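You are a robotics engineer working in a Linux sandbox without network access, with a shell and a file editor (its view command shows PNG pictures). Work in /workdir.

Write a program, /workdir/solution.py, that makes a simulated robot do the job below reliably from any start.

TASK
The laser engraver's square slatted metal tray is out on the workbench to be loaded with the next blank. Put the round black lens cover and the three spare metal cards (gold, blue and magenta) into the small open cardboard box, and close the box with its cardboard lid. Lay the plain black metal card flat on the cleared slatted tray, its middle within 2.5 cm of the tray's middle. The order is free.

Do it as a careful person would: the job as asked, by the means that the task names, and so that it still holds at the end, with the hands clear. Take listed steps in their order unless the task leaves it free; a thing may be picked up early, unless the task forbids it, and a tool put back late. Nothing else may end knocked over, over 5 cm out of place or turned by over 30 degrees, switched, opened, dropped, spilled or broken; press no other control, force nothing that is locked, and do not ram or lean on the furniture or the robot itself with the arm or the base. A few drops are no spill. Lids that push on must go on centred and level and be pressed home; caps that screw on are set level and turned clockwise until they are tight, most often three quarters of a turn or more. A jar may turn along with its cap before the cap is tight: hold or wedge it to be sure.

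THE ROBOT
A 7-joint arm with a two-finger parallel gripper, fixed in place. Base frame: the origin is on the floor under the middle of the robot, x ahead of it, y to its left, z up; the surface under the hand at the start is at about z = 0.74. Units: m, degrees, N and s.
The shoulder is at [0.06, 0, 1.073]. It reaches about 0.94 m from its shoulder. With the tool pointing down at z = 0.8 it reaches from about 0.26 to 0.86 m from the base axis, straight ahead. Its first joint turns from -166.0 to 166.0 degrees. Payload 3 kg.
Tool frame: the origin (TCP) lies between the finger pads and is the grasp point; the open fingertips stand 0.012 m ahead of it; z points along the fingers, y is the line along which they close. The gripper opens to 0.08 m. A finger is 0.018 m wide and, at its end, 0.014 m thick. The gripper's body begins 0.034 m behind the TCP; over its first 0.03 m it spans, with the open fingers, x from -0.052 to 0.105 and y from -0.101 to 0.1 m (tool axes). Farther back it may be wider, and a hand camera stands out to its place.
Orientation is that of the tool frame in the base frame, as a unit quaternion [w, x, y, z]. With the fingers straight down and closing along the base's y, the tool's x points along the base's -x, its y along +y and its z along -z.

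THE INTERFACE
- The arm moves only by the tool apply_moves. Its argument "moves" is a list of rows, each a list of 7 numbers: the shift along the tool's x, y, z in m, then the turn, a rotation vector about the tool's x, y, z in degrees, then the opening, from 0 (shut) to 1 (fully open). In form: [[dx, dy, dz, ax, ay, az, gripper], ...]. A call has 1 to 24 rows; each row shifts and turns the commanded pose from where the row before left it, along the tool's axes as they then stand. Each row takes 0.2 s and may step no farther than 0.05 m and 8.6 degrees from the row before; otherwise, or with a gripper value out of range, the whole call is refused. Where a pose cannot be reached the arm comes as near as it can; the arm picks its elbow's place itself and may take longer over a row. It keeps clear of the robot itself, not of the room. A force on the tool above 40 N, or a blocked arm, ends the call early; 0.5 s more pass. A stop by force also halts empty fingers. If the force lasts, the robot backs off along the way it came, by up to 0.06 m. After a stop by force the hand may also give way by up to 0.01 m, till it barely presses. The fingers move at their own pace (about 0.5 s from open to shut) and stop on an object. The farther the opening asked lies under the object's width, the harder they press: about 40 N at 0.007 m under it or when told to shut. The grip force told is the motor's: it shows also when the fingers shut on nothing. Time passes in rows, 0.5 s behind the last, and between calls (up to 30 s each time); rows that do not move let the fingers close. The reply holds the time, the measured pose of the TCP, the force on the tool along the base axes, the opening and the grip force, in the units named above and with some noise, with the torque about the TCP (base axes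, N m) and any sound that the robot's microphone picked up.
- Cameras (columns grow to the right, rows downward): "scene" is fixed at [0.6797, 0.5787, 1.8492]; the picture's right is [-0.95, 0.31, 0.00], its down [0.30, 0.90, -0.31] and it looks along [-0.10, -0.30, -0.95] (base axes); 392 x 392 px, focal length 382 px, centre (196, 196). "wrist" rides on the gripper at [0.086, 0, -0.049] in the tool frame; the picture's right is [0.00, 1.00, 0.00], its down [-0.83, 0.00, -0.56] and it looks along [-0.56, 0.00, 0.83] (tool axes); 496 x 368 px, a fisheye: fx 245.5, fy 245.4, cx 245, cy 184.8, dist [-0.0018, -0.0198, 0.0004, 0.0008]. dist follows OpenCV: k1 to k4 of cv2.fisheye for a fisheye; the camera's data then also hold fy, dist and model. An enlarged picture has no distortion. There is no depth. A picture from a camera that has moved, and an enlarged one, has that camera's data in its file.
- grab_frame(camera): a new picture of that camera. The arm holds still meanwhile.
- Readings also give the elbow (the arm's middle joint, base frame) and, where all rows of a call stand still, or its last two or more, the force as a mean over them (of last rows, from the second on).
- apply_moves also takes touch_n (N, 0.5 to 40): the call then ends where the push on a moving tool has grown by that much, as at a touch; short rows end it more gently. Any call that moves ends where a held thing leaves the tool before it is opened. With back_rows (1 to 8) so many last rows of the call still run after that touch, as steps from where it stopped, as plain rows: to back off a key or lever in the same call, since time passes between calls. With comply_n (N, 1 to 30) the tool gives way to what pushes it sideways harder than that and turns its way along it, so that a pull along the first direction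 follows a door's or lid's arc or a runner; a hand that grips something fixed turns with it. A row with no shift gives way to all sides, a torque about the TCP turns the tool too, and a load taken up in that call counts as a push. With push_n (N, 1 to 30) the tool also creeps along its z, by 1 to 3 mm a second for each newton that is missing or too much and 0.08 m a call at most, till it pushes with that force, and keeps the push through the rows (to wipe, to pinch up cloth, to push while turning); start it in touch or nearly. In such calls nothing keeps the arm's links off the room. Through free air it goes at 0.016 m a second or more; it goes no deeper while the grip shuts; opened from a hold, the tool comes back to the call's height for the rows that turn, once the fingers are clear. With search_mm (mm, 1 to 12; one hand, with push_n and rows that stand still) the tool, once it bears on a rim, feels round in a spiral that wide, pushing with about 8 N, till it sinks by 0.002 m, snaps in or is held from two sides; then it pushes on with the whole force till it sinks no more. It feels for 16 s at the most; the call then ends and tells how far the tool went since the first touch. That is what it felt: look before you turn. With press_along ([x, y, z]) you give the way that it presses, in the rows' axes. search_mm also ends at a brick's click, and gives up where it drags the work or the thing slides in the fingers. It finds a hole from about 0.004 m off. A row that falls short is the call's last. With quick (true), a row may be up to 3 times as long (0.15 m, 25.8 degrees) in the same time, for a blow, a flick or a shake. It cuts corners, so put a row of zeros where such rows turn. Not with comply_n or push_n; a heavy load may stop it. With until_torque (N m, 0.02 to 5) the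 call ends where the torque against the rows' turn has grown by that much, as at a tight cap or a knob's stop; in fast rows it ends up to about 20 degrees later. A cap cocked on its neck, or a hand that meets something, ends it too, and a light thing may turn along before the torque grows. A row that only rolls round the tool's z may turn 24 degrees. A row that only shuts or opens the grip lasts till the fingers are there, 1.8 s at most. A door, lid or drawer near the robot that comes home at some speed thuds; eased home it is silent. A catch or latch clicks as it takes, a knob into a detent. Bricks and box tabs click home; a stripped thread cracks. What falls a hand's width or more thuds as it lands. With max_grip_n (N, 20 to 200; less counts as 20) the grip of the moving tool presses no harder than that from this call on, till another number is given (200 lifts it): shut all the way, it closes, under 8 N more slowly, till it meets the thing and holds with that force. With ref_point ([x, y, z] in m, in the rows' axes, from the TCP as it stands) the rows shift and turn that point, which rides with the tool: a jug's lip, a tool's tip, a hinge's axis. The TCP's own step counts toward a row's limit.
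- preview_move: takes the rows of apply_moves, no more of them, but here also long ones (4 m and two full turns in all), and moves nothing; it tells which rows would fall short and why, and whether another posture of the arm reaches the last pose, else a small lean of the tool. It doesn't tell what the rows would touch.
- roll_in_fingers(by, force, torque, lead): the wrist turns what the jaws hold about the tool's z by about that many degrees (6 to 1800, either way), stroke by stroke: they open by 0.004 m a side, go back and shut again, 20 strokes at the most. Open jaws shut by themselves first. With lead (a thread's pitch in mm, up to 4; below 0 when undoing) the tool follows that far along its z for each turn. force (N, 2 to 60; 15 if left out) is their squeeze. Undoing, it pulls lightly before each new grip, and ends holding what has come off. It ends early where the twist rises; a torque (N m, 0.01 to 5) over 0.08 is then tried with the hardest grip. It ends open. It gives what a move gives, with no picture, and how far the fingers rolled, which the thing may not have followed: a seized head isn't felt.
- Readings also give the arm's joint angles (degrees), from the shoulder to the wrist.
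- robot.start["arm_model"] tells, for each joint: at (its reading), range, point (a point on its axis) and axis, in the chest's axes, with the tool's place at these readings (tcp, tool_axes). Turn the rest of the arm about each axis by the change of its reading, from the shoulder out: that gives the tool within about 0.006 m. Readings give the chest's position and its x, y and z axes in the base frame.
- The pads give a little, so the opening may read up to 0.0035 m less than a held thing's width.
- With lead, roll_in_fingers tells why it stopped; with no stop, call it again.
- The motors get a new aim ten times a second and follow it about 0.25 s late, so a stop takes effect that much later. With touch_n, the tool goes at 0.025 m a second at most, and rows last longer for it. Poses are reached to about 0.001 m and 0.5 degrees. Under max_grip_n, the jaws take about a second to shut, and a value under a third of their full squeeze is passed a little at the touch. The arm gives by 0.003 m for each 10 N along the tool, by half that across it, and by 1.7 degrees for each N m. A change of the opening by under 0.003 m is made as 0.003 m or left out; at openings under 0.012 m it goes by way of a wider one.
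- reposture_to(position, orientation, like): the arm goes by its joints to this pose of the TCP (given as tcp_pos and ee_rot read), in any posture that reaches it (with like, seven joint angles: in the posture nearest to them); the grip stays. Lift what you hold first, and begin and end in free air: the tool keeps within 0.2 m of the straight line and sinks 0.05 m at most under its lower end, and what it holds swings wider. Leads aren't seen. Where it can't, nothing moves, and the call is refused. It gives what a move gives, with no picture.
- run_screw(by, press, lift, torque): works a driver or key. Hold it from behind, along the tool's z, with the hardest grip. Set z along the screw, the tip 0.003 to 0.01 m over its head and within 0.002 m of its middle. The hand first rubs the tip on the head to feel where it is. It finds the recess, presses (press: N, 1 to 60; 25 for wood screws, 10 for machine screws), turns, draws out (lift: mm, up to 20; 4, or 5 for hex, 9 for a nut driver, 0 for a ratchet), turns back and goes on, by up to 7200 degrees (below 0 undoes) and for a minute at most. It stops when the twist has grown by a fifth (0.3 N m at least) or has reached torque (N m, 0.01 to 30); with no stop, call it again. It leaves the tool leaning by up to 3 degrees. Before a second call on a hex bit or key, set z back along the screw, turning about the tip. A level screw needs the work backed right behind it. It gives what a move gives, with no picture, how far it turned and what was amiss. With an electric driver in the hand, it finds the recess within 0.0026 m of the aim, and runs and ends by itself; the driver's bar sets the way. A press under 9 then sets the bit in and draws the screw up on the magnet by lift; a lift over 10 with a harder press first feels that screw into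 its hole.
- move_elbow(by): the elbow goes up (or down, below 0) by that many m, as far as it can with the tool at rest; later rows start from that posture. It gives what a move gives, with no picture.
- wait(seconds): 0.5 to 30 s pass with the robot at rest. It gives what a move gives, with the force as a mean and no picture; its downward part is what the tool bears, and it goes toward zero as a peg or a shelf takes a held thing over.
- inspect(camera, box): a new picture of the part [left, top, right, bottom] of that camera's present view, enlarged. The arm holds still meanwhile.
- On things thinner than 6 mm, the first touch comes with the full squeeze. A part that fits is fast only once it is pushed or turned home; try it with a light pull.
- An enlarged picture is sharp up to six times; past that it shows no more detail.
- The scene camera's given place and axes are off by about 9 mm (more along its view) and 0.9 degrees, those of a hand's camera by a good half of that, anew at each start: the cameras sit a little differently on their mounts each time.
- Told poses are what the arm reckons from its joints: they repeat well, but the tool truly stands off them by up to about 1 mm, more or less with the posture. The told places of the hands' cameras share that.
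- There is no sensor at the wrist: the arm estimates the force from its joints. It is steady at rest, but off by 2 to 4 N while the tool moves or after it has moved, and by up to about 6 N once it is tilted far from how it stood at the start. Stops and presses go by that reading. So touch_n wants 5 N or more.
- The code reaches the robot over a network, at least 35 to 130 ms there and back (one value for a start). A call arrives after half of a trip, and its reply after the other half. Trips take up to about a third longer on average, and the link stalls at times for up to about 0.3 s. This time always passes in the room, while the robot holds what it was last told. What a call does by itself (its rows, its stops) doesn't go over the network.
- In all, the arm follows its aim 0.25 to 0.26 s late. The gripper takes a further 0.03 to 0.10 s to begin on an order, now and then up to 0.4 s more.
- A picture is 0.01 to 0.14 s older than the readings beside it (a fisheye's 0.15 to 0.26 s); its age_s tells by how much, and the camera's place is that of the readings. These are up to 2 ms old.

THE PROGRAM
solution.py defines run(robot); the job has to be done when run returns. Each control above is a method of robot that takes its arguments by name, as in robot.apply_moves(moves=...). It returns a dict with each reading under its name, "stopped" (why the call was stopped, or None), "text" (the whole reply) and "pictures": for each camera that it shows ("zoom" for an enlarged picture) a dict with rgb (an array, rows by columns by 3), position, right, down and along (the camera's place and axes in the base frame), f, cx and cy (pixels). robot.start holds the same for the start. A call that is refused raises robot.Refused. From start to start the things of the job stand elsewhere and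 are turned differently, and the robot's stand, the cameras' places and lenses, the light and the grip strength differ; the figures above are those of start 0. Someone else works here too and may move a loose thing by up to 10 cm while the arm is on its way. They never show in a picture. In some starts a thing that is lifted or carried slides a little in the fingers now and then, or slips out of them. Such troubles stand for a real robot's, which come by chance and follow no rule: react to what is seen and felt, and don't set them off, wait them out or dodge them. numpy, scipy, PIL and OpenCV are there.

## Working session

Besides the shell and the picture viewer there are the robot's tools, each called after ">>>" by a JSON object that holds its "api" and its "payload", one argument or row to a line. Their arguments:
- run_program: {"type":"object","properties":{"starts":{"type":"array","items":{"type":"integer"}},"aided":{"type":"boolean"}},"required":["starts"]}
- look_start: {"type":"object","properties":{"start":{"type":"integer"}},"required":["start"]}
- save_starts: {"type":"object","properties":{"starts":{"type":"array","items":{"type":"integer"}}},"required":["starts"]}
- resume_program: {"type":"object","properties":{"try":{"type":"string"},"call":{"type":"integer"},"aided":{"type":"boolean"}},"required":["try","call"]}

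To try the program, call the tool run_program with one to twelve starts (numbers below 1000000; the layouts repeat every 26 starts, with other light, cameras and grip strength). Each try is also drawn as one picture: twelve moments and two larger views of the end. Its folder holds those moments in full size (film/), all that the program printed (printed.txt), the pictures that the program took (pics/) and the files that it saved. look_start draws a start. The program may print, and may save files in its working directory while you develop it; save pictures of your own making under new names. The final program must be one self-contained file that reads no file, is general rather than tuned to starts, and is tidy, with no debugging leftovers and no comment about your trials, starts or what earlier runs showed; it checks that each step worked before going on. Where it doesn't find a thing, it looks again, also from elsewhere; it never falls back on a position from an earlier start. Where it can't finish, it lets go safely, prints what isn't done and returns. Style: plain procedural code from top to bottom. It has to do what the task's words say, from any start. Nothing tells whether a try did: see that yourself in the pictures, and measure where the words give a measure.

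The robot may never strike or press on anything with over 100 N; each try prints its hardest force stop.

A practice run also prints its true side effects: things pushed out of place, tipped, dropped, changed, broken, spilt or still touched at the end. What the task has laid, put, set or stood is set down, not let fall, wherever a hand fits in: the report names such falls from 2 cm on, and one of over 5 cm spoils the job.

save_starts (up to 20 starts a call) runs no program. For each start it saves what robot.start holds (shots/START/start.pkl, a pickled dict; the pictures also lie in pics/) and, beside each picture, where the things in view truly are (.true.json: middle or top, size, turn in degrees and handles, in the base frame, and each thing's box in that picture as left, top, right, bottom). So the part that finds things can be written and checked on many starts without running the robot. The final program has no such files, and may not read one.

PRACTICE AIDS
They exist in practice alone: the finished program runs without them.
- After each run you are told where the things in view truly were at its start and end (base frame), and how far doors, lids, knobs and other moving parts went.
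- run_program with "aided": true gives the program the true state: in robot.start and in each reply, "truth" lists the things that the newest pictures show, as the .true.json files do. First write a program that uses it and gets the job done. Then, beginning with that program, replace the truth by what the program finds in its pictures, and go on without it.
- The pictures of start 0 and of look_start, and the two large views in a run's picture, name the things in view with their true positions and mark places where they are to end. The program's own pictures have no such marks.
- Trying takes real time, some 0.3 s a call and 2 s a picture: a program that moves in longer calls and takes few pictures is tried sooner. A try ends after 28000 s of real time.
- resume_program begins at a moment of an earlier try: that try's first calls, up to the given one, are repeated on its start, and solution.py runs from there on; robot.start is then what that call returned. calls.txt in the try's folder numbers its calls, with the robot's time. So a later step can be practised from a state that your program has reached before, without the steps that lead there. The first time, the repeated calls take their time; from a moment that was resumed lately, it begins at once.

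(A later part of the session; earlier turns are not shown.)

```bash
cd /workdir && cat build.sh && wc -l src/*.py && cat src/a_head.py src/b_vision.py src/c_spot.py
```

```text
#!/bin/sh
cd /workdir; cat src/*.py > solution.py
if [ -n "$1" ]; then for f in "$@"; do cat dev/$f.py >> solution.py; done; fi
python3 -m py_compile solution.py && wc -l solution.py
   72 src/a_head.py
   53 src/b_vision.py
  203 src/c_spot.py
  102 src/d_motion.py
   93 src/e_find.py
  176 src/f_flat.py
  193 src/g_lid.py
   41 src/h_run.py
  933 total
"""Pack the lens cover and three cards into the box, close it, and lay the black card on the tray."""
import itertools

import cv2
import numpy as np
from scipy.optimize import least_squares
from scipy.spatial.transform import Rotation

UP = np.array([0.0, 0.0, 1.0])
SHOULDER = np.array([0.06, 0.0, 0.0])
BENCH = 0.74
TIP = 0.0124          # from the TCP to the fingertips
REACH = 0.78          # from the shoulder, with the tool pointing down
CARDS = ('magenta card', 'blue card', 'gold card', 'black card')
SIZE = {'cover': (0.067, 0.067, 0.008), 'tray': (0.126, 0.126, 0.015), 'box': (0.135, 0.135, 0.035),
        'lid': (0.143, 0.143, 0.016), **{card: (0.086, 0.054, 0.001) for card in CARDS}}
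RIM = BENCH + SIZE['box'][2]
HALF_LID = SIZE['lid'][0] / 2
OVERHANG = 0.028      # of the pinched point of the lid, beyond the bench's edge
SQUEEZE = 0.003       # how far under a card's width the fingers are told to shut: a light grip
PITCH = 27            # of the held lid; with less, the hand would meet the bench
HUES = {'magenta card': (305, 340), 'blue card': (200, 235), 'gold card': (38, 60), 'box': (20, 40), 'lid': (20, 40)}

# robot, reply: the robot and its last reply; aim, width: what it was last told; mount: correction of the hand camera;
# seen: the last known (place, yaw) of each thing; edge: inward normal and offset of the bench's front edge.
S = {}


class Trouble(Exception):
    """A step did not work."""


class Missing(Trouble):
    """A thing is nowhere to be seen."""


# ---------------------------------------------------------------- geometry

def heading(yaw):
    return np.array([np.cos(np.radians(yaw)), np.sin(np.radians(yaw)), 0.0])


def turned(axis, degrees):
    return Rotation.from_rotvec(np.radians(degrees) * np.asarray(axis)).as_matrix()


def flat(p):
    return np.array([p[0], p[1], 0.0])


def bearing(p):
    return np.degrees(np.arctan2(p[1] - SHOULDER[1], p[0] - SHOULDER[0]))


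def radius(p):
    return np.linalg.norm(flat(p) - SHOULDER)


def distance(p, q):
    return np.linalg.norm(flat(p) - flat(q))


def nearest(yaw, wanted, period):
    """The angle, of yaw plus whole periods, that lies nearest to the wanted one."""
    return wanted + (yaw - wanted + period / 2) % period - period / 2


def pointing_down(yaw, lean=0.0):
    """Fingers down, closing across the yaw, camera behind; lean swings the fingertips ahead."""
    return turned(UP, yaw) @ turned((0, 1, 0), -lean) @ np.diag([-1.0, 1.0, -1.0])


# ---------------------------------------------------------------- pictures

def project(view, points):
    """Pixel places (column, row) of points given in the base frame."""
    origin, axes = view['position'], view['axes']
    if view['fisheye']:
        origin = origin + axes @ S['mount'][:3]
        axes = axes @ Rotation.from_rotvec(S['mount'][3:]).as_matrix()
    x, y, z = np.moveaxis((points - origin) @ axes, -1, 0)
    if view['fisheye']:
        off_axis = np.hypot(x, y) + 1e-12
        angle = np.minimum(np.arctan2(off_axis, z), 1.5)
        scale = angle * np.polyval([*view['dist'][::-1], 1.0], angle ** 2) / off_axis
    else:
        scale = 1 / np.maximum(z, 1e-3)
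    return np.stack([view['cx'] - 0.5 + view['f'] * x * scale,
                     view['cy'] - 0.5 + view.get('fy', view['f']) * y * scale], -1)


def make_view(picture):
    """A picture with its colours taken relative to the bench's white, and a mask of what shows the room."""
    view = dict(picture, position=np.array(picture['position'], float), fisheye=picture.get('model') == 'fisheye',
                axes=np.array([picture['right'], picture['down'], picture['along']], float).T)
    rgb = picture['rgb'].astype(np.float32)
    rows, columns = np.indices(rgb.shape[:2])
    view['valid'] = np.ones(rgb.shape[:2], np.float32)
    if view['fisheye']:
        fingertips = view['cy'] + 0.285 * view['f']
        view['valid'][(np.hypot(columns - view['cx'], rows - view['cy']) > 0.96 * view['f']) | (rows > fingertips)] = 0
    pale = rgb[(view['valid'] > 0) & (rgb.min(2) >= 0.65 * rgb.max(2))]
    level = pale.min(1)
    white = np.median(pale[level >= 0.85 * np.percentile(level, 92)], 0) + 1
    view['rgb'] = rgb / white.astype(np.float32)
    return view


def sample(image, pixels, interpolation=cv2.INTER_LINEAR):
    return cv2.remap(image, pixels.astype(np.float32), None, interpolation)


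def ramp(value, low, high):
    return np.clip((value - low) / (high - low), 0, 1).astype(np.float32)


def top_view(view, centre, span, height, cell):
    """The picture laid onto a level plane: colours, validity and the base-frame place of each cell."""
    steps = cell * np.arange(-round(span / cell), round(span / cell) + 1)
    x, y = np.meshgrid(centre[0] + steps, centre[1] + steps)
    places = np.dstack([x, y, np.full_like(x, height)])
    pixels = project(view, places)
    return sample(view['rgb'], pixels), sample(view['valid'], pixels, cv2.INTER_NEAREST), places


def disc(metres, cell):
    return cv2.getStructuringElement(cv2.MORPH_ELLIPSE, (int(metres / cell) | 1,) * 2)


def roughness(grey, cell):
    """How fast the brightness changes, per millimetre."""
    grey = cv2.GaussianBlur(grey, (0, 0), 0.0012 / cell)
    return np.hypot(*np.gradient(grey)) * (0.001 / cell)


def likeness(name, rgb, cell, floor):
    """For each cell of a top view, how much it looks like that thing, from 0 to 1."""
    hue, saturation, value = cv2.split(cv2.cvtColor(rgb, cv2.COLOR_RGB2HSV))
    if name in HUES:
        low, high = HUES[name]
        return (ramp(hue, low - 4, low) * ramp(hue, high + 4, high) * ramp(saturation, 0.18, 0.34)
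                * ramp(value, 0.06, 0.14))
    colourless = ramp(saturation * value, 0.25, 0.15)
    if name == 'black card':
        value = cv2.morphologyEx(value, cv2.MORPH_CLOSE, disc(0.014, cell))
        return colourless * ramp(np.log(value + 1e-3), np.log(0.42), np.log(0.2 if floor == BENCH else 0.09))
    if name == 'cover':
        return colourless * ramp(value, 0.7, 0.5) * ramp(roughness(value, cell), 0.012, 0.004)
    grey = colourless * ramp(cv2.morphologyEx(value, cv2.MORPH_OPEN, disc(0.014, cell)), 0.85, 0.65)
    striped = cv2.morphologyEx(ramp(roughness(value, cell), 0.003, 0.009), cv2.MORPH_CLOSE, disc(0.01, cell))
    return grey * striped if cell < 0.003 else grey


def stencil(name, yaw, cell):
    """Weights that give the mean within a thing's outline less the mean just outside it."""
    length, width, _ = SIZE[name]
    margin = 0.02 if length > 0.1 else 0.01
    reach = int((np.hypot(length, width) / 2 + 1.5 * margin) / cell)
    x, y = cell * np.mgrid[-reach:reach + 1, -reach:reach + 1][::-1]
    c, s, _ = heading(yaw)
    beyond = np.maximum(np.abs(c * x + s * y) - length / 2, np.abs(c * y - s * x) - width / 2)
    if name == 'cover':
        beyond = np.hypot(x, y) - length / 2 + 0.002
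    inside = ramp(beyond, cell / 2, -cell / 2)
    ring = ramp(beyond, margin + cell / 2, margin - cell / 2) - inside
    if name in ('box', 'tray'):
        inside *= beyond > -0.02
    return inside / inside.sum() - ring / ring.sum()


def spot(name, views, centre, span, cell, floor=BENCH):
    """The best matches of a thing that lies on that floor, as (score, place, yaw), best first."""
    height = floor + SIZE[name][2] * (0.7 if name in ('box', 'tray') else 1)
    layers = []
    for view in views:
        rgb, valid, places = top_view(view, centre, span + SIZE[name][0], height, cell)
        layers.append(np.where(valid > 0, likeness(name, rgb, cell, floor), -1))
    layer = np.max(layers, 0)
    layer[layer < 0] = 0.3
    yaws = np.arange(0, {'cover': 1}.get(name, 180 if name in CARDS else 90), 2 if cell < 0.003 else 10)
    scores = np.array([cv2.filter2D(layer, -1, stencil(name, yaw, cell)) for yaw in yaws])
    best = scores.max(0)
    best[np.linalg.norm(places[..., :2] - centre[:2], axis=2) > span] = 0
    found = []
    for _ in range(4):
        at = np.unravel_index(best.argmax(), best.shape)
        found.append((float(best[at]), flat(places[at]), float(yaws[scores[:, at[0], at[1]].argmax()])))
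        best[np.linalg.norm(places - places[at], axis=2) < 0.08] = 0
    return found


def is_plain(view, place, yaw):
    """Whether a cardboard square shows one even face, as the lid does and the open box does not."""
    x, y = np.meshgrid(np.linspace(-0.058, 0.058, 24), np.linspace(-0.058, 0.058, 24))
    points = place + x[..., None] * heading(yaw) + y[..., None] * heading(yaw + 90) + UP * (BENCH + 0.018)
    shade = np.log(sample(view['rgb'], project(view, points))[..., 0] + 0.05)
    terms = np.c_[np.ones(x.size), x.ravel(), y.ravel()]
    return np.mean(np.abs(shade.ravel() - terms @ np.linalg.lstsq(terms, shade.ravel(), rcond=None)[0])) < 0.08


def outline(view, centre, axes, size):
    """Points on the silhouette of a block in its own frame, with the edge's direction and the way outward."""
    eye, half = (view['position'] - centre) @ axes, np.array(size) / 2
    points = []
    for along, signs in itertools.product(range(3), itertools.product((-1, 1), repeat=2)):
        across = [(along + 1) % 3, (along + 2) % 3]
        facing = signs * eye[across] > half[across]
        if facing[0] != facing[1]:
            outward = np.zeros(3)
            outward[across] = signs
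            for step in np.arange(0.004 - half[along], half[along] - 0.003, 0.004):
                points.append([outward * half + np.eye(3)[along] * step, np.eye(3)[along], outward])
    return np.moveaxis(np.array(points), 1, 0)


def cardboard_edges(view, centre, axes, size, reach):
    """Silhouette points of a cardboard block, their normals in the picture, where the edge is seen along those,
    and how many points were in view."""
    points, along, outward = outline(view, centre, axes, size)
    pixels, ahead, outside = (project(view, centre + (points + 1e-4 * way) @ axes.T) for way in (0, along, outward))
    normals = (ahead - pixels)[:, ::-1] * (1, -1)
    normals /= np.linalg.norm(normals, axis=1, keepdims=True) + 1e-12
    normals *= np.sign(np.sum(normals * (outside - pixels), 1, keepdims=True))
    offsets = np.arange(-reach - 3, reach + 3.1, 0.5)
    lines = pixels[:, None] + offsets[:, None] * normals[:, None]
    rgb = sample(view['rgb'], lines)
    tint = ((rgb[..., 0] - rgb[..., 2]) / (rgb.sum(2) + 0.1)).clip(0, 0.25)
    tint *= (rgb[..., 1] > rgb[..., 2] - 0.05)
    drop = cv2.filter2D(tint, -1, np.array([[1, 2, 3, 3, 2, 0, -2, -3, -3, -2, -1]]) / 11)[:, 5:-5]
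    peak = drop[:, 1:-1].argmax(1) + 1
    before, at, after = (drop[np.arange(len(peak)), peak + k] for k in (-1, 0, 1))
    shift = offsets[5 + peak] + 0.25 * np.clip((before - after) / np.minimum(before - 2 * at + after, -1e-6), -1, 1)
    in_view = sample(view['valid'], pixels[:, None], cv2.INTER_NEAREST)[:, 0] > 0
    keep = in_view & (at > 0.06)
    return points[keep], normals[keep], (np.sum(pixels * normals, 1) + shift)[keep], in_view.sum()


def fit_block(views, size, pose_of, start, leeway, reaches=(14, 7, 3, 2), with_mount=False):
    """Fit pose_of(values) -> (centre, axes) to a cardboard block's outline, and the camera's mount too if asked.
    Gives the values and the share of the visible outline that agrees. Blur may move all edges in a little."""
    count, mount = len(start), S['mount']
    first = np.r_[start, 0.3, mount if with_mount else []]
    scale = np.r_[leeway, 0.15, ([0.006] * 3 + [0.012] * 3) * with_mount]

    def misses(steps, edges):
        values = first + steps * scale
        S['mount'] = values[count + 1:] if with_mount else mount
        centre, axes = pose_of(values[:count])
        return np.concatenate([np.sum(project(view, centre + points @ axes.T) * normals, 1) - seen - values[count]
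                               for view, (points, normals, seen, _) in zip(views, edges)] + [steps])

    steps, miss, edges = np.zeros(len(first)), [], []
    for reach in reaches:
        edges = [cardboard_edges(view, *pose_of((first + steps * scale)[:count]), size, reach) for view in views]
        steps = least_squares(misses, steps, args=(edges,), loss='cauchy', f_scale=reach / 4, max_nfev=20).x
        miss = misses(steps, edges)[:-len(steps)]
    return (first + steps * scale)[:count], np.sum(np.abs(miss) < 1) / max(30, sum(edge[3] for edge in edges))


def fit_standing(name, views, place, yaw, **options):
    """The exact (place, yaw) of the box or the lid standing on the bench, and how well its outline agrees."""
    def pose_of(values):
        return flat(values) + UP * (BENCH + SIZE[name][2] / 2), turned(UP, values[2])

    values, agreement = fit_block(views, SIZE[name], pose_of, [*place[:2], yaw], (0.02, 0.02, 10), **options)
    return flat(values), values[2], agreement


def front_edge(views, yaws, near=None):
    """The bench's edge that faces the robot, as the longest straight step from dark to bright (close to the point
    near, if that is given): the yaw of its inward normal, and its offset along that."""
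    cell, points, slopes = 0.002, [], []
    for view in views:
        rgb, valid, places = top_view(view, view['position'], 0.4, BENCH, cell)
        down, across = np.gradient(ramp(rgb.min(2), 0.45, 0.85))
        keep = (cv2.erode(valid, disc(0.01, cell)) > 0) & (np.hypot(down, across) > 0.03)
        points.append(places[keep])
        slopes.append(np.c_[across[keep], down[keep], 0 * down[keep]])
    points, slopes = np.vstack(points), np.vstack(slopes)
    offsets, lines = np.arange(-2000, 2000) / 1000, []
    for yaw in yaws:
        normal = heading(yaw)
        votes = np.bincount(np.round(1000 * (points @ normal + 2)).astype(int), slopes @ normal, len(offsets))
        votes = np.convolve(votes, [1, 2, 3, 4, 3, 2, 1], 'same')
        if near is not None:
            votes[np.abs(offsets - near @ normal) > 0.02] = 0
        lines.append((votes.max(), yaw, offsets[votes.argmax()]))
    return max(lines)[1:]


def depth(places):
    """How far behind the bench's front edge."""
    return places @ heading(S['edge'][0]) - S['edge'][1]


def within(places, centre, yaw, half_length, half_width):
    return (np.abs((places - centre) @ turned(UP, yaw))[..., :2] < (half_length, half_width)).all(-1)


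def covers(name, places, margin=0.0):
    """Whether those places lie in the footprint of a thing where it was last seen."""
    if name not in S['seen']:
        return np.zeros(np.shape(places)[:-1], bool)
    return within(places, *S['seen'][name], SIZE[name][0] / 2 + margin, SIZE[name][1] / 2 + margin)


def floor_under(name, place):
    """The height of what a card or the cover lies on at that place."""
    below = [SIZE[other][2] for other in ('tray', 'lid') if SIZE[name][0] < 0.1 and covers(other, place)]
    return BENCH + max(below, default=0)


def clutter(view, name):
    """Places round a thing that are not bare bench, and places where something tall may stand."""
    cell = 0.003
    rgb, valid, places = top_view(view, S['seen'][name][0], 0.3, BENCH, cell)
    _, saturation, value = cv2.split(cv2.cvtColor(rgb, cv2.COLOR_RGB2HSV))
    coloured = (saturation > 0.3) & (value > 0.15)
    busy = (coloured | (value < 0.45) | (roughness(value, cell) > 0.012)) & (cv2.erode(valid, disc(0.012, cell)) > 0)
    low = cv2.dilate(coloured.astype(np.uint8), disc(0.04, cell)) > 0
    for other in ('tray', 'black card', 'cover'):
        low |= covers(other, places, 0.025)
    tall = cv2.morphologyEx((busy & ~low & (depth(places) > 0.03)).astype(np.uint8), cv2.MORPH_OPEN, disc(0.01, cell))
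    eye = view['position']
    tall = places[tall > 0] + (eye - places[tall > 0]) * 0.04 / (eye[2] - BENCH)
    return places[busy & ~covers(name, places, 0.007)], tall
```

```bash
cd /workdir && cat src/d_motion.py src/e_find.py src/f_flat.py
```

```text
# ---------------------------------------------------------------- moving

def measured():
    w, x, y, z = S['reply']['ee_rot']
    return np.array(S['reply']['tcp_pos'], float), Rotation.from_quat([x, y, z, w]).as_matrix()


def holding():
    return S['reply']['finger_force'] > 3 and S['reply']['width'] > 0.008


def move(place=None, axes=None, width=None, step=0.045, turn=8, rest=0, **options):
    """One straight move from the pose last aimed at. Gives the reason why it stopped early, or None."""
    start, now = S['aim']
    place = start if place is None else place
    axes = now if axes is None else axes
    shift, spin = place - start, Rotation.from_matrix(now.T @ axes).as_rotvec()
    count = int(max(1, np.ceil(np.linalg.norm(shift) / step), np.ceil(np.degrees(np.linalg.norm(spin)) / turn)))
    widths = np.broadcast_to(S['width'] if width is None else width, count if np.ndim(width) == 0 else len(width))
    count, S['width'] = len(widths), widths[-1]
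    rows = []
    for opening in widths / 0.08:
        rows.append([*(now.T @ shift / count), *np.degrees(spin / count), opening])
        now = now @ Rotation.from_rotvec(spin / count).as_matrix()
    rows = np.array(rows + [[0] * 6 + rows[-1][6:]] * rest).tolist()
    for first in range(0, len(rows), 24):
        S['reply'] = S['robot'].apply_moves(moves=rows[first:first + 24], **options)
        if S['reply']['stopped']:
            break
    stopped = S['reply']['stopped']
    if not stopped:
        S['aim'] = place, axes
    elif 'touch_n' in options:
        S['aim'] = start + shift * ((measured()[0] - start) @ shift) / (shift @ shift), axes
    else:
        S['aim'] = measured()
    return stopped


def go(place=None, axes=None, width=None, **options):
    """A move that has to arrive."""
    for _ in range(2):
        stopped = move(place, axes, width, **options)
        if stopped:
            raise Trouble(f'the arm {stopped}')
        (place, axes), (here, here_axes) = S['aim'], measured()
        if np.linalg.norm(here - place) < 0.004 and Rotation.from_matrix(here_axes.T @ axes).magnitude() < 0.035:
            return
        S['aim'], width = (here, here_axes), None
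    raise Trouble('the arm cannot reach a pose')


def shift_by(way, **options):
    go(S['aim'][0] + way, **options)


def feel_down(lowest, force=5):
    """Lower the hand till it touches, its tips to that height at most. Gives the height that the tips came to."""
    for height, step in ((lowest + 0.009, 0.004), (lowest, 0.0015)):
        if S['aim'][0][2] > height + TIP and move(flat(S['aim'][0]) + UP * (height + TIP), step=step, touch_n=force):
            break
    return measured()[0][2] - TIP


def reaching(place, yaw):
    """Fingers down at that yaw, leaning outward as far as the distance calls for."""
    lean = np.interp(radius(place), [0.775, 0.82, 0.845, 0.865], [0, 10, 20, 30])
    return turned(heading(bearing(place) + 90), -lean) @ pointing_down(yaw)


def travel(place, axes, width=None, **options):
    """Go over the things on the bench to a pose, turning the wrist the way that keeps clear of its stop."""
    here, now = S['aim'] = measured()
    clear = BENCH + 0.12
    if here[2] < clear - 0.01:
        go(flat(here) + UP * clear)
    above = flat(place) + UP * max(place[2], clear)
    if Rotation.from_matrix(now.T @ axes).magnitude() > 2:
        middle = (S['aim'][0] + above) / 2
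        go(middle, reaching(middle, bearing(middle)), width)
    if place[2] < clear:
        go(above, axes, width, rest=1)
        S['aim'] = measured()
    go(place, axes, width, **options)


def grab(camera='wrist'):
    return make_view(S['robot'].grab_frame(camera=camera)['pictures'][camera])


def look_at(place, height=0.2, turn=0, ahead=0.6):
    """A hand picture from that height over the bench, with the place so many camera heights ahead of the camera."""
    yaw = bearing(place) + turn
    offset = flat(place) - heading(yaw) * (ahead * (height + 0.049) - 0.086) - SHOULDER
    offset *= np.clip(np.linalg.norm(offset), 0.27, 0.73) / np.linalg.norm(offset)
    travel(SHOULDER + offset + UP * (BENCH + height), pointing_down(yaw), rest=2)
    if abs((S['reply']['elbow'] - SHOULDER) @ heading(bearing(SHOULDER + offset) + 90)) > 0.08:
        S['robot'].move_elbow(by=0.3)
        go(rest=2)
    return grab()


# ---------------------------------------------------------------- finding things

def survey():
    """Wide views of the work area: the hand camera from three sides, and the scene camera past the arm."""
    views = []
    for side in (35, 0, -35):
        yaw = S['ahead'] + side
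        travel(SHOULDER + 0.52 * heading(yaw) + UP * (BENCH + 0.36), pointing_down(yaw), 0.08, rest=1)
        views += [grab(), grab('scene')] if side else [grab()]
    return views


def guesses(name, views):
    """Places where wide views show something like that thing, likeliest first."""
    found = []
    for view in views:
        for score, place, yaw in spot(name, [view], SHOULDER + 0.45 * heading(S['ahead']), 0.7, 0.004):
            if score > 0.4 and radius(place) < 0.97 and is_that(name, view, place, yaw):
                found.append((score - 2 * max(0, radius(place) - 0.8), place, yaw))
    places = []
    for _, place, yaw in sorted(found, key=lambda guess: -guess[0]):
        if all(distance(place, other) > 0.06 for other, _ in places):
            places.append((place, yaw))
    return places[:3]


def is_that(name, view, place, yaw):
    """Tell apart things that look alike."""
    if 'edge' in S and depth(place) < -0.02:
        return False
    if name in ('box', 'lid'):
        return is_plain(view, place, yaw) == (name == 'lid')
    return name == 'tray' or not covers('box', place, -0.01)


def confirm(name, guess):
    """Look closely for a thing round a guessed place. Gives the view if it is there, and notes where it lies."""
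    views = []
    for turn in (0, 0, 60, -60):
        view = look_at(guess, turn=turn)
        views = views + [view] if name == 'black card' else [view]
        found = [match for match in spot(name, views, guess, 0.13, 0.0015, floor_under(name, guess))
                 if match[0] > 0.2 and is_that(name, view, *match[1:])]
        if not found:
            if name == 'black card' and len(views) < 3:
                continue
            return None
        score, place, yaw = found[0]
        if floor_under(name, place) != floor_under(name, guess):
            score, place, yaw = spot(name, views, place, 0.03, 0.0015, floor_under(name, place))[0]
        if name in ('box', 'lid'):
            place, yaw, score = fit_standing(name, views, place, yaw)
        moved, guess = distance(place, guess), place
        enough = 0.42 if name == 'black card' and covers('tray', place) else 0.78 if name in CARDS else 0.6
        if moved < 0.04 and score > enough:
            S['seen'][name] = place, yaw
            return view
    return None


def find(name):
    """Find a thing where it was last seen, or else anywhere. Gives its place, its yaw and the view of it."""
    view = confirm(name, S['seen'][name][0]) if name in S['seen'] else None
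    if view is None:
        for place, _ in guesses(name, survey()):
            view = view or confirm(name, place)
    if view is None:
        raise Missing(f'the {name} is not to be seen')
    return (*S['seen'][name], view)


def get_bearings():
    """Note roughly where everything lies, true up the hand camera on the lid, and find the bench's front edge."""
    wide = survey()
    for name in ('box', 'lid', 'tray', 'cover', *CARDS):
        for guess in guesses(name, wide)[:1]:
            S['seen'][name] = guess
    for _ in range(3):
        if 'lid' not in S['seen']:
            find('lid')
        place, yaw = S['seen']['lid']
        views = [look_at(place, *pose) for pose in ((0.14, -75, 0.55), (0.3, -35, 0.15), (0.22, 0, 0.8),
                                                    (0.14, 75, 0.55), (0.2, 0, 0.6))]
        _, place, yaw = spot('lid', views[-1:], place, 0.13, 0.002)[0]
        place, yaw, agreement = fit_standing('lid', views, place, yaw, with_mount=True, reaches=(24, 12, 6, 3, 2))
        if agreement > 0.7:
            S['seen']['lid'] = place, yaw
            break
        S['mount'] = np.zeros(6)
        del S['seen']['lid']
    S['edge'] = front_edge([view for view in wide if view['fisheye']], S['ahead'] + np.arange(-45, 45, 0.25))


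# ---------------------------------------------------------------- the cards and the cover

def drag(place, floor, way):
    """Slide a flat thing along by pressing the fingertips on it at that place."""
    axes = reaching(place, bearing(place))
    travel(place + UP * (floor + 0.04), axes, 0.014)
    if feel_down(floor - 0.004) < floor + 0.008:
        move(S['aim'][0] - UP * 0.002, rest=1)
        move(S['aim'][0] + way, step=0.004)
    shift_by(UP * 0.03)


def plan_grasp(name, place, yaw, view, must_slide):
    """The shortest slide after which the fingers and the hand have room at a thing, then the point and yaw to take it."""
    busy, tall = clutter(view, name)
    if floor_under(name, place) > BENCH and not must_slide:
        busy = busy[:0]
    length, width, _ = SIZE[name]
    if name == 'cover':
        holds = [(0, bearing(place) + turn) for turn in (0, 30, -30, 60, -60, 90)]
    else:
        holds = [(along, nearest(yaw, bearing(place), 180)) for along in (0, -0.012, 0.012, -0.02, 0.02)]
    slides = [np.zeros(3)] * (not must_slide) + [far * heading(bearing(place) + turn)
                                                 for far in (0.03, 0.045, 0.06, 0.08, 0.1, 0.12)
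                                                 for turn in (180, 150, 210, 120, 240, 90, 270, 45, 315, 0)]
    for slide in slides:
        spare = 0.008 * slide.any()
        if slide.any() and (depth(place + slide) < 0.05
                            or within(busy, place + slide, yaw, length / 2, width / 2).sum() > 5):
            continue
        for along, grasp_yaw in holds[:1] if slide.any() else holds:
            point = place + slide + along * heading(grasp_yaw)
            fingers = point + np.outer((-1, 1), heading(grasp_yaw + 90)) * (width / 2 + 0.014)
            if (radius(point) < REACH - 2 * spare and depth(fingers).min() > 0.008 + spare
                    and within(busy, point, grasp_yaw, 0.011 + spare, width / 2 + 0.023 + spare).sum() < 3
                    and within(tall, point, grasp_yaw, 0.045 + spare, 0.104 + spare).sum() < 6):
                return slide, point, grasp_yaw
    grasp_yaw = holds[0][1]
    return heading(bearing(place)) * -0.05 * (radius(place) > REACH), place, grasp_yaw


def pick(name):
    """Take a card or the cover by its edges. Gives where its middle is from the TCP, along the hand's yaw."""
    failures = slides = 0
    for _ in range(10):
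        before = S['seen'].get(name, (SHOULDER,))[0]
        place, yaw, view = find(name)
        floor = floor_under(name, place)
        failures *= distance(place, before) < 0.015
        slide, point, grasp_yaw = plan_grasp(name, place, yaw, view, must_slide=failures == 2)
        if slide.any() and (slides < 4 or radius(point) > REACH):
            nearer = heading(bearing(place)) * np.clip(radius(place) - 0.8, 0, 0.018)
            drag(place - nearer, floor + SIZE[name][2], slide)
            S['seen'][name] = place + slide, yaw
            failures, slides = 0, slides + 1
            continue
        width = SIZE[name][1]
        travel(point - slide + UP * (floor + 0.065), pointing_down(grasp_yaw), min(0.08, width + 0.012))
        if feel_down(floor - 0.004) < floor + 0.005:
            S['picked'] = S['aim']
            if name in CARDS:
                move(width=width + np.array([0.009, 0.006, 0.003]), rest=1)
                move(S['aim'][0] - UP * 0.002)
            move(width=width - np.array([0, SQUEEZE if name in CARDS else 0.005]), rest=3)
            if holding() and abs(S['reply']['width'] - width) < 0.004:
                S['held'] = name
                return (place + slide - point) @ heading(grasp_yaw)
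            move(width=min(0.08, width + 0.012), rest=1)
        failures += 1
    raise Trouble(f'the {name} cannot be picked up')


def carry(place, axes=None):
    """Move with a card or the cover in the hand, and note where it fell if it is lost on the way."""
    try:
        go(place, axes, step=0.025, turn=5, rest=1)
    finally:
        S['seen'][S['held']] = flat(measured()[0]), 0.0
    if not holding():
        raise Trouble(f'the {S["held"]} slipped from the fingers')


def carry_to(point, yaw):
    """Carry low, just over the height of the box's rim, and keep to the clear front of the bench on the way."""
    height = UP * (RIM + 0.008 + TIP)
    carry(flat(S['aim'][0]) + height)
    back = depth(point) - max(0.12, min(depth(S['aim'][0]), 0.2))
    via = point - heading(S['edge'][0]) * back if back > 0.05 else (flat(S['aim'][0]) + point) / 2
    carry(via + height, pointing_down(bearing(via)))
    carry(point + height, reaching(point, yaw))


def release():
    """Open the fingers off a thing that has been set down, and draw them up."""
    name = S.pop('held')
    move(S['aim'][0] + UP * 0.0007)
    go(width=SIZE[name][1] + 0.007, rest=2)
    shift_by(UP * 0.06, step=0.02)


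def put_back():
    """Set what the hand holds down again where it was picked up."""
    point, axes = S['picked']
    carry_to(flat(point), np.degrees(np.arctan2(-axes[1, 0], -axes[0, 0])))
    feel_down(BENCH - 0.004)
    release()


def shove(wall, yaw, height, end, turn=0):
    """Push the middle of a straight wall along that yaw to its end place, with the two open fingers side by side,
    and steer it round by that turn on the way."""
    start = wall - heading(yaw) * 0.017
    axes = reaching(start, nearest(yaw, bearing(start) - turn / 2, 180))
    travel(start + UP * (RIM + 0.04), axes, 0.08)
    if feel_down(height) > height + 0.003:
        raise Trouble('the fingers found no room beside what they were to push')
    shift_by(heading(yaw) * 0.008, step=0.004)
    go(end - heading(yaw + turn) * 0.009 + UP * S['aim'][0][2], turned(UP, turn) @ axes, step=0.006, turn=2)
    shift_by(-heading(yaw + turn) * 0.004)
    shift_by(UP * 0.05)


def find_box():
    """Find the open box, and draw it a little nearer by the inside of its front wall if it is out of reach."""
    for _ in range(3):
        place, yaw, view = find('box')
        yaw = nearest(yaw, bearing(place), 90)
        if radius(place) < 0.805:
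            break
        pull = -heading(yaw) * (radius(place) - 0.795) / np.cos(np.radians(yaw - bearing(place)))
        wall = place - heading(yaw) * (SIZE['box'][0] / 2 - 0.002)
        shove(wall, yaw + 180, RIM - 0.012, wall + pull)
        S['pulled'] += pull
        S['seen']['box'] = place + pull, yaw
    return place, yaw, view


def stow(name):
    """Put a card or the cover into the box, unless it lies there already."""
    box, yaw, view = find_box()
    if spot(name, [view], box, 0.05, 0.0015, BENCH + 0.003)[0][0] > 0.45:
        return True
    try:
        along = pick(name)
    except Missing:
        if name in S['stowed']:
            return True
        raise
    short = np.clip(radius(box) - 0.765, 0, 0.014)
    carry_to(box - heading(yaw) * (along + short), yaw)
    box, yaw, agreement = fit_standing('box', [grab()], box, yaw)
    if agreement < 0.55:
        raise Trouble('the box is not where it was')
    point = box - heading(yaw) * (along + short)
    carry(point + UP * S['aim'][0][2], reaching(point, yaw))
    if feel_down(BENCH) > BENCH + 0.022:
        raise Trouble(f'the {name} does not go down into the box')
    release()
    S['stowed'].add(name)
    return False


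def lay_black_card():
    """Lay the black card on the middle of the tray, unless it lies there already."""
    tray, yaw, _ = find('tray')
    if covers('tray', S['seen'].get('black card', (SHOULDER,))[0], 0.03) and distance(find('black card')[0], tray) < 0.015:
        return True
    along = pick('black card')
    yaw = nearest(yaw, bearing(tray), 90)
    carry_to(tray - heading(yaw) * along, yaw)
    if abs(feel_down(BENCH + 0.01) - BENCH - SIZE['tray'][2]) > 0.004:
        raise Trouble('the tray is not where it was')
    release()
    return False
```

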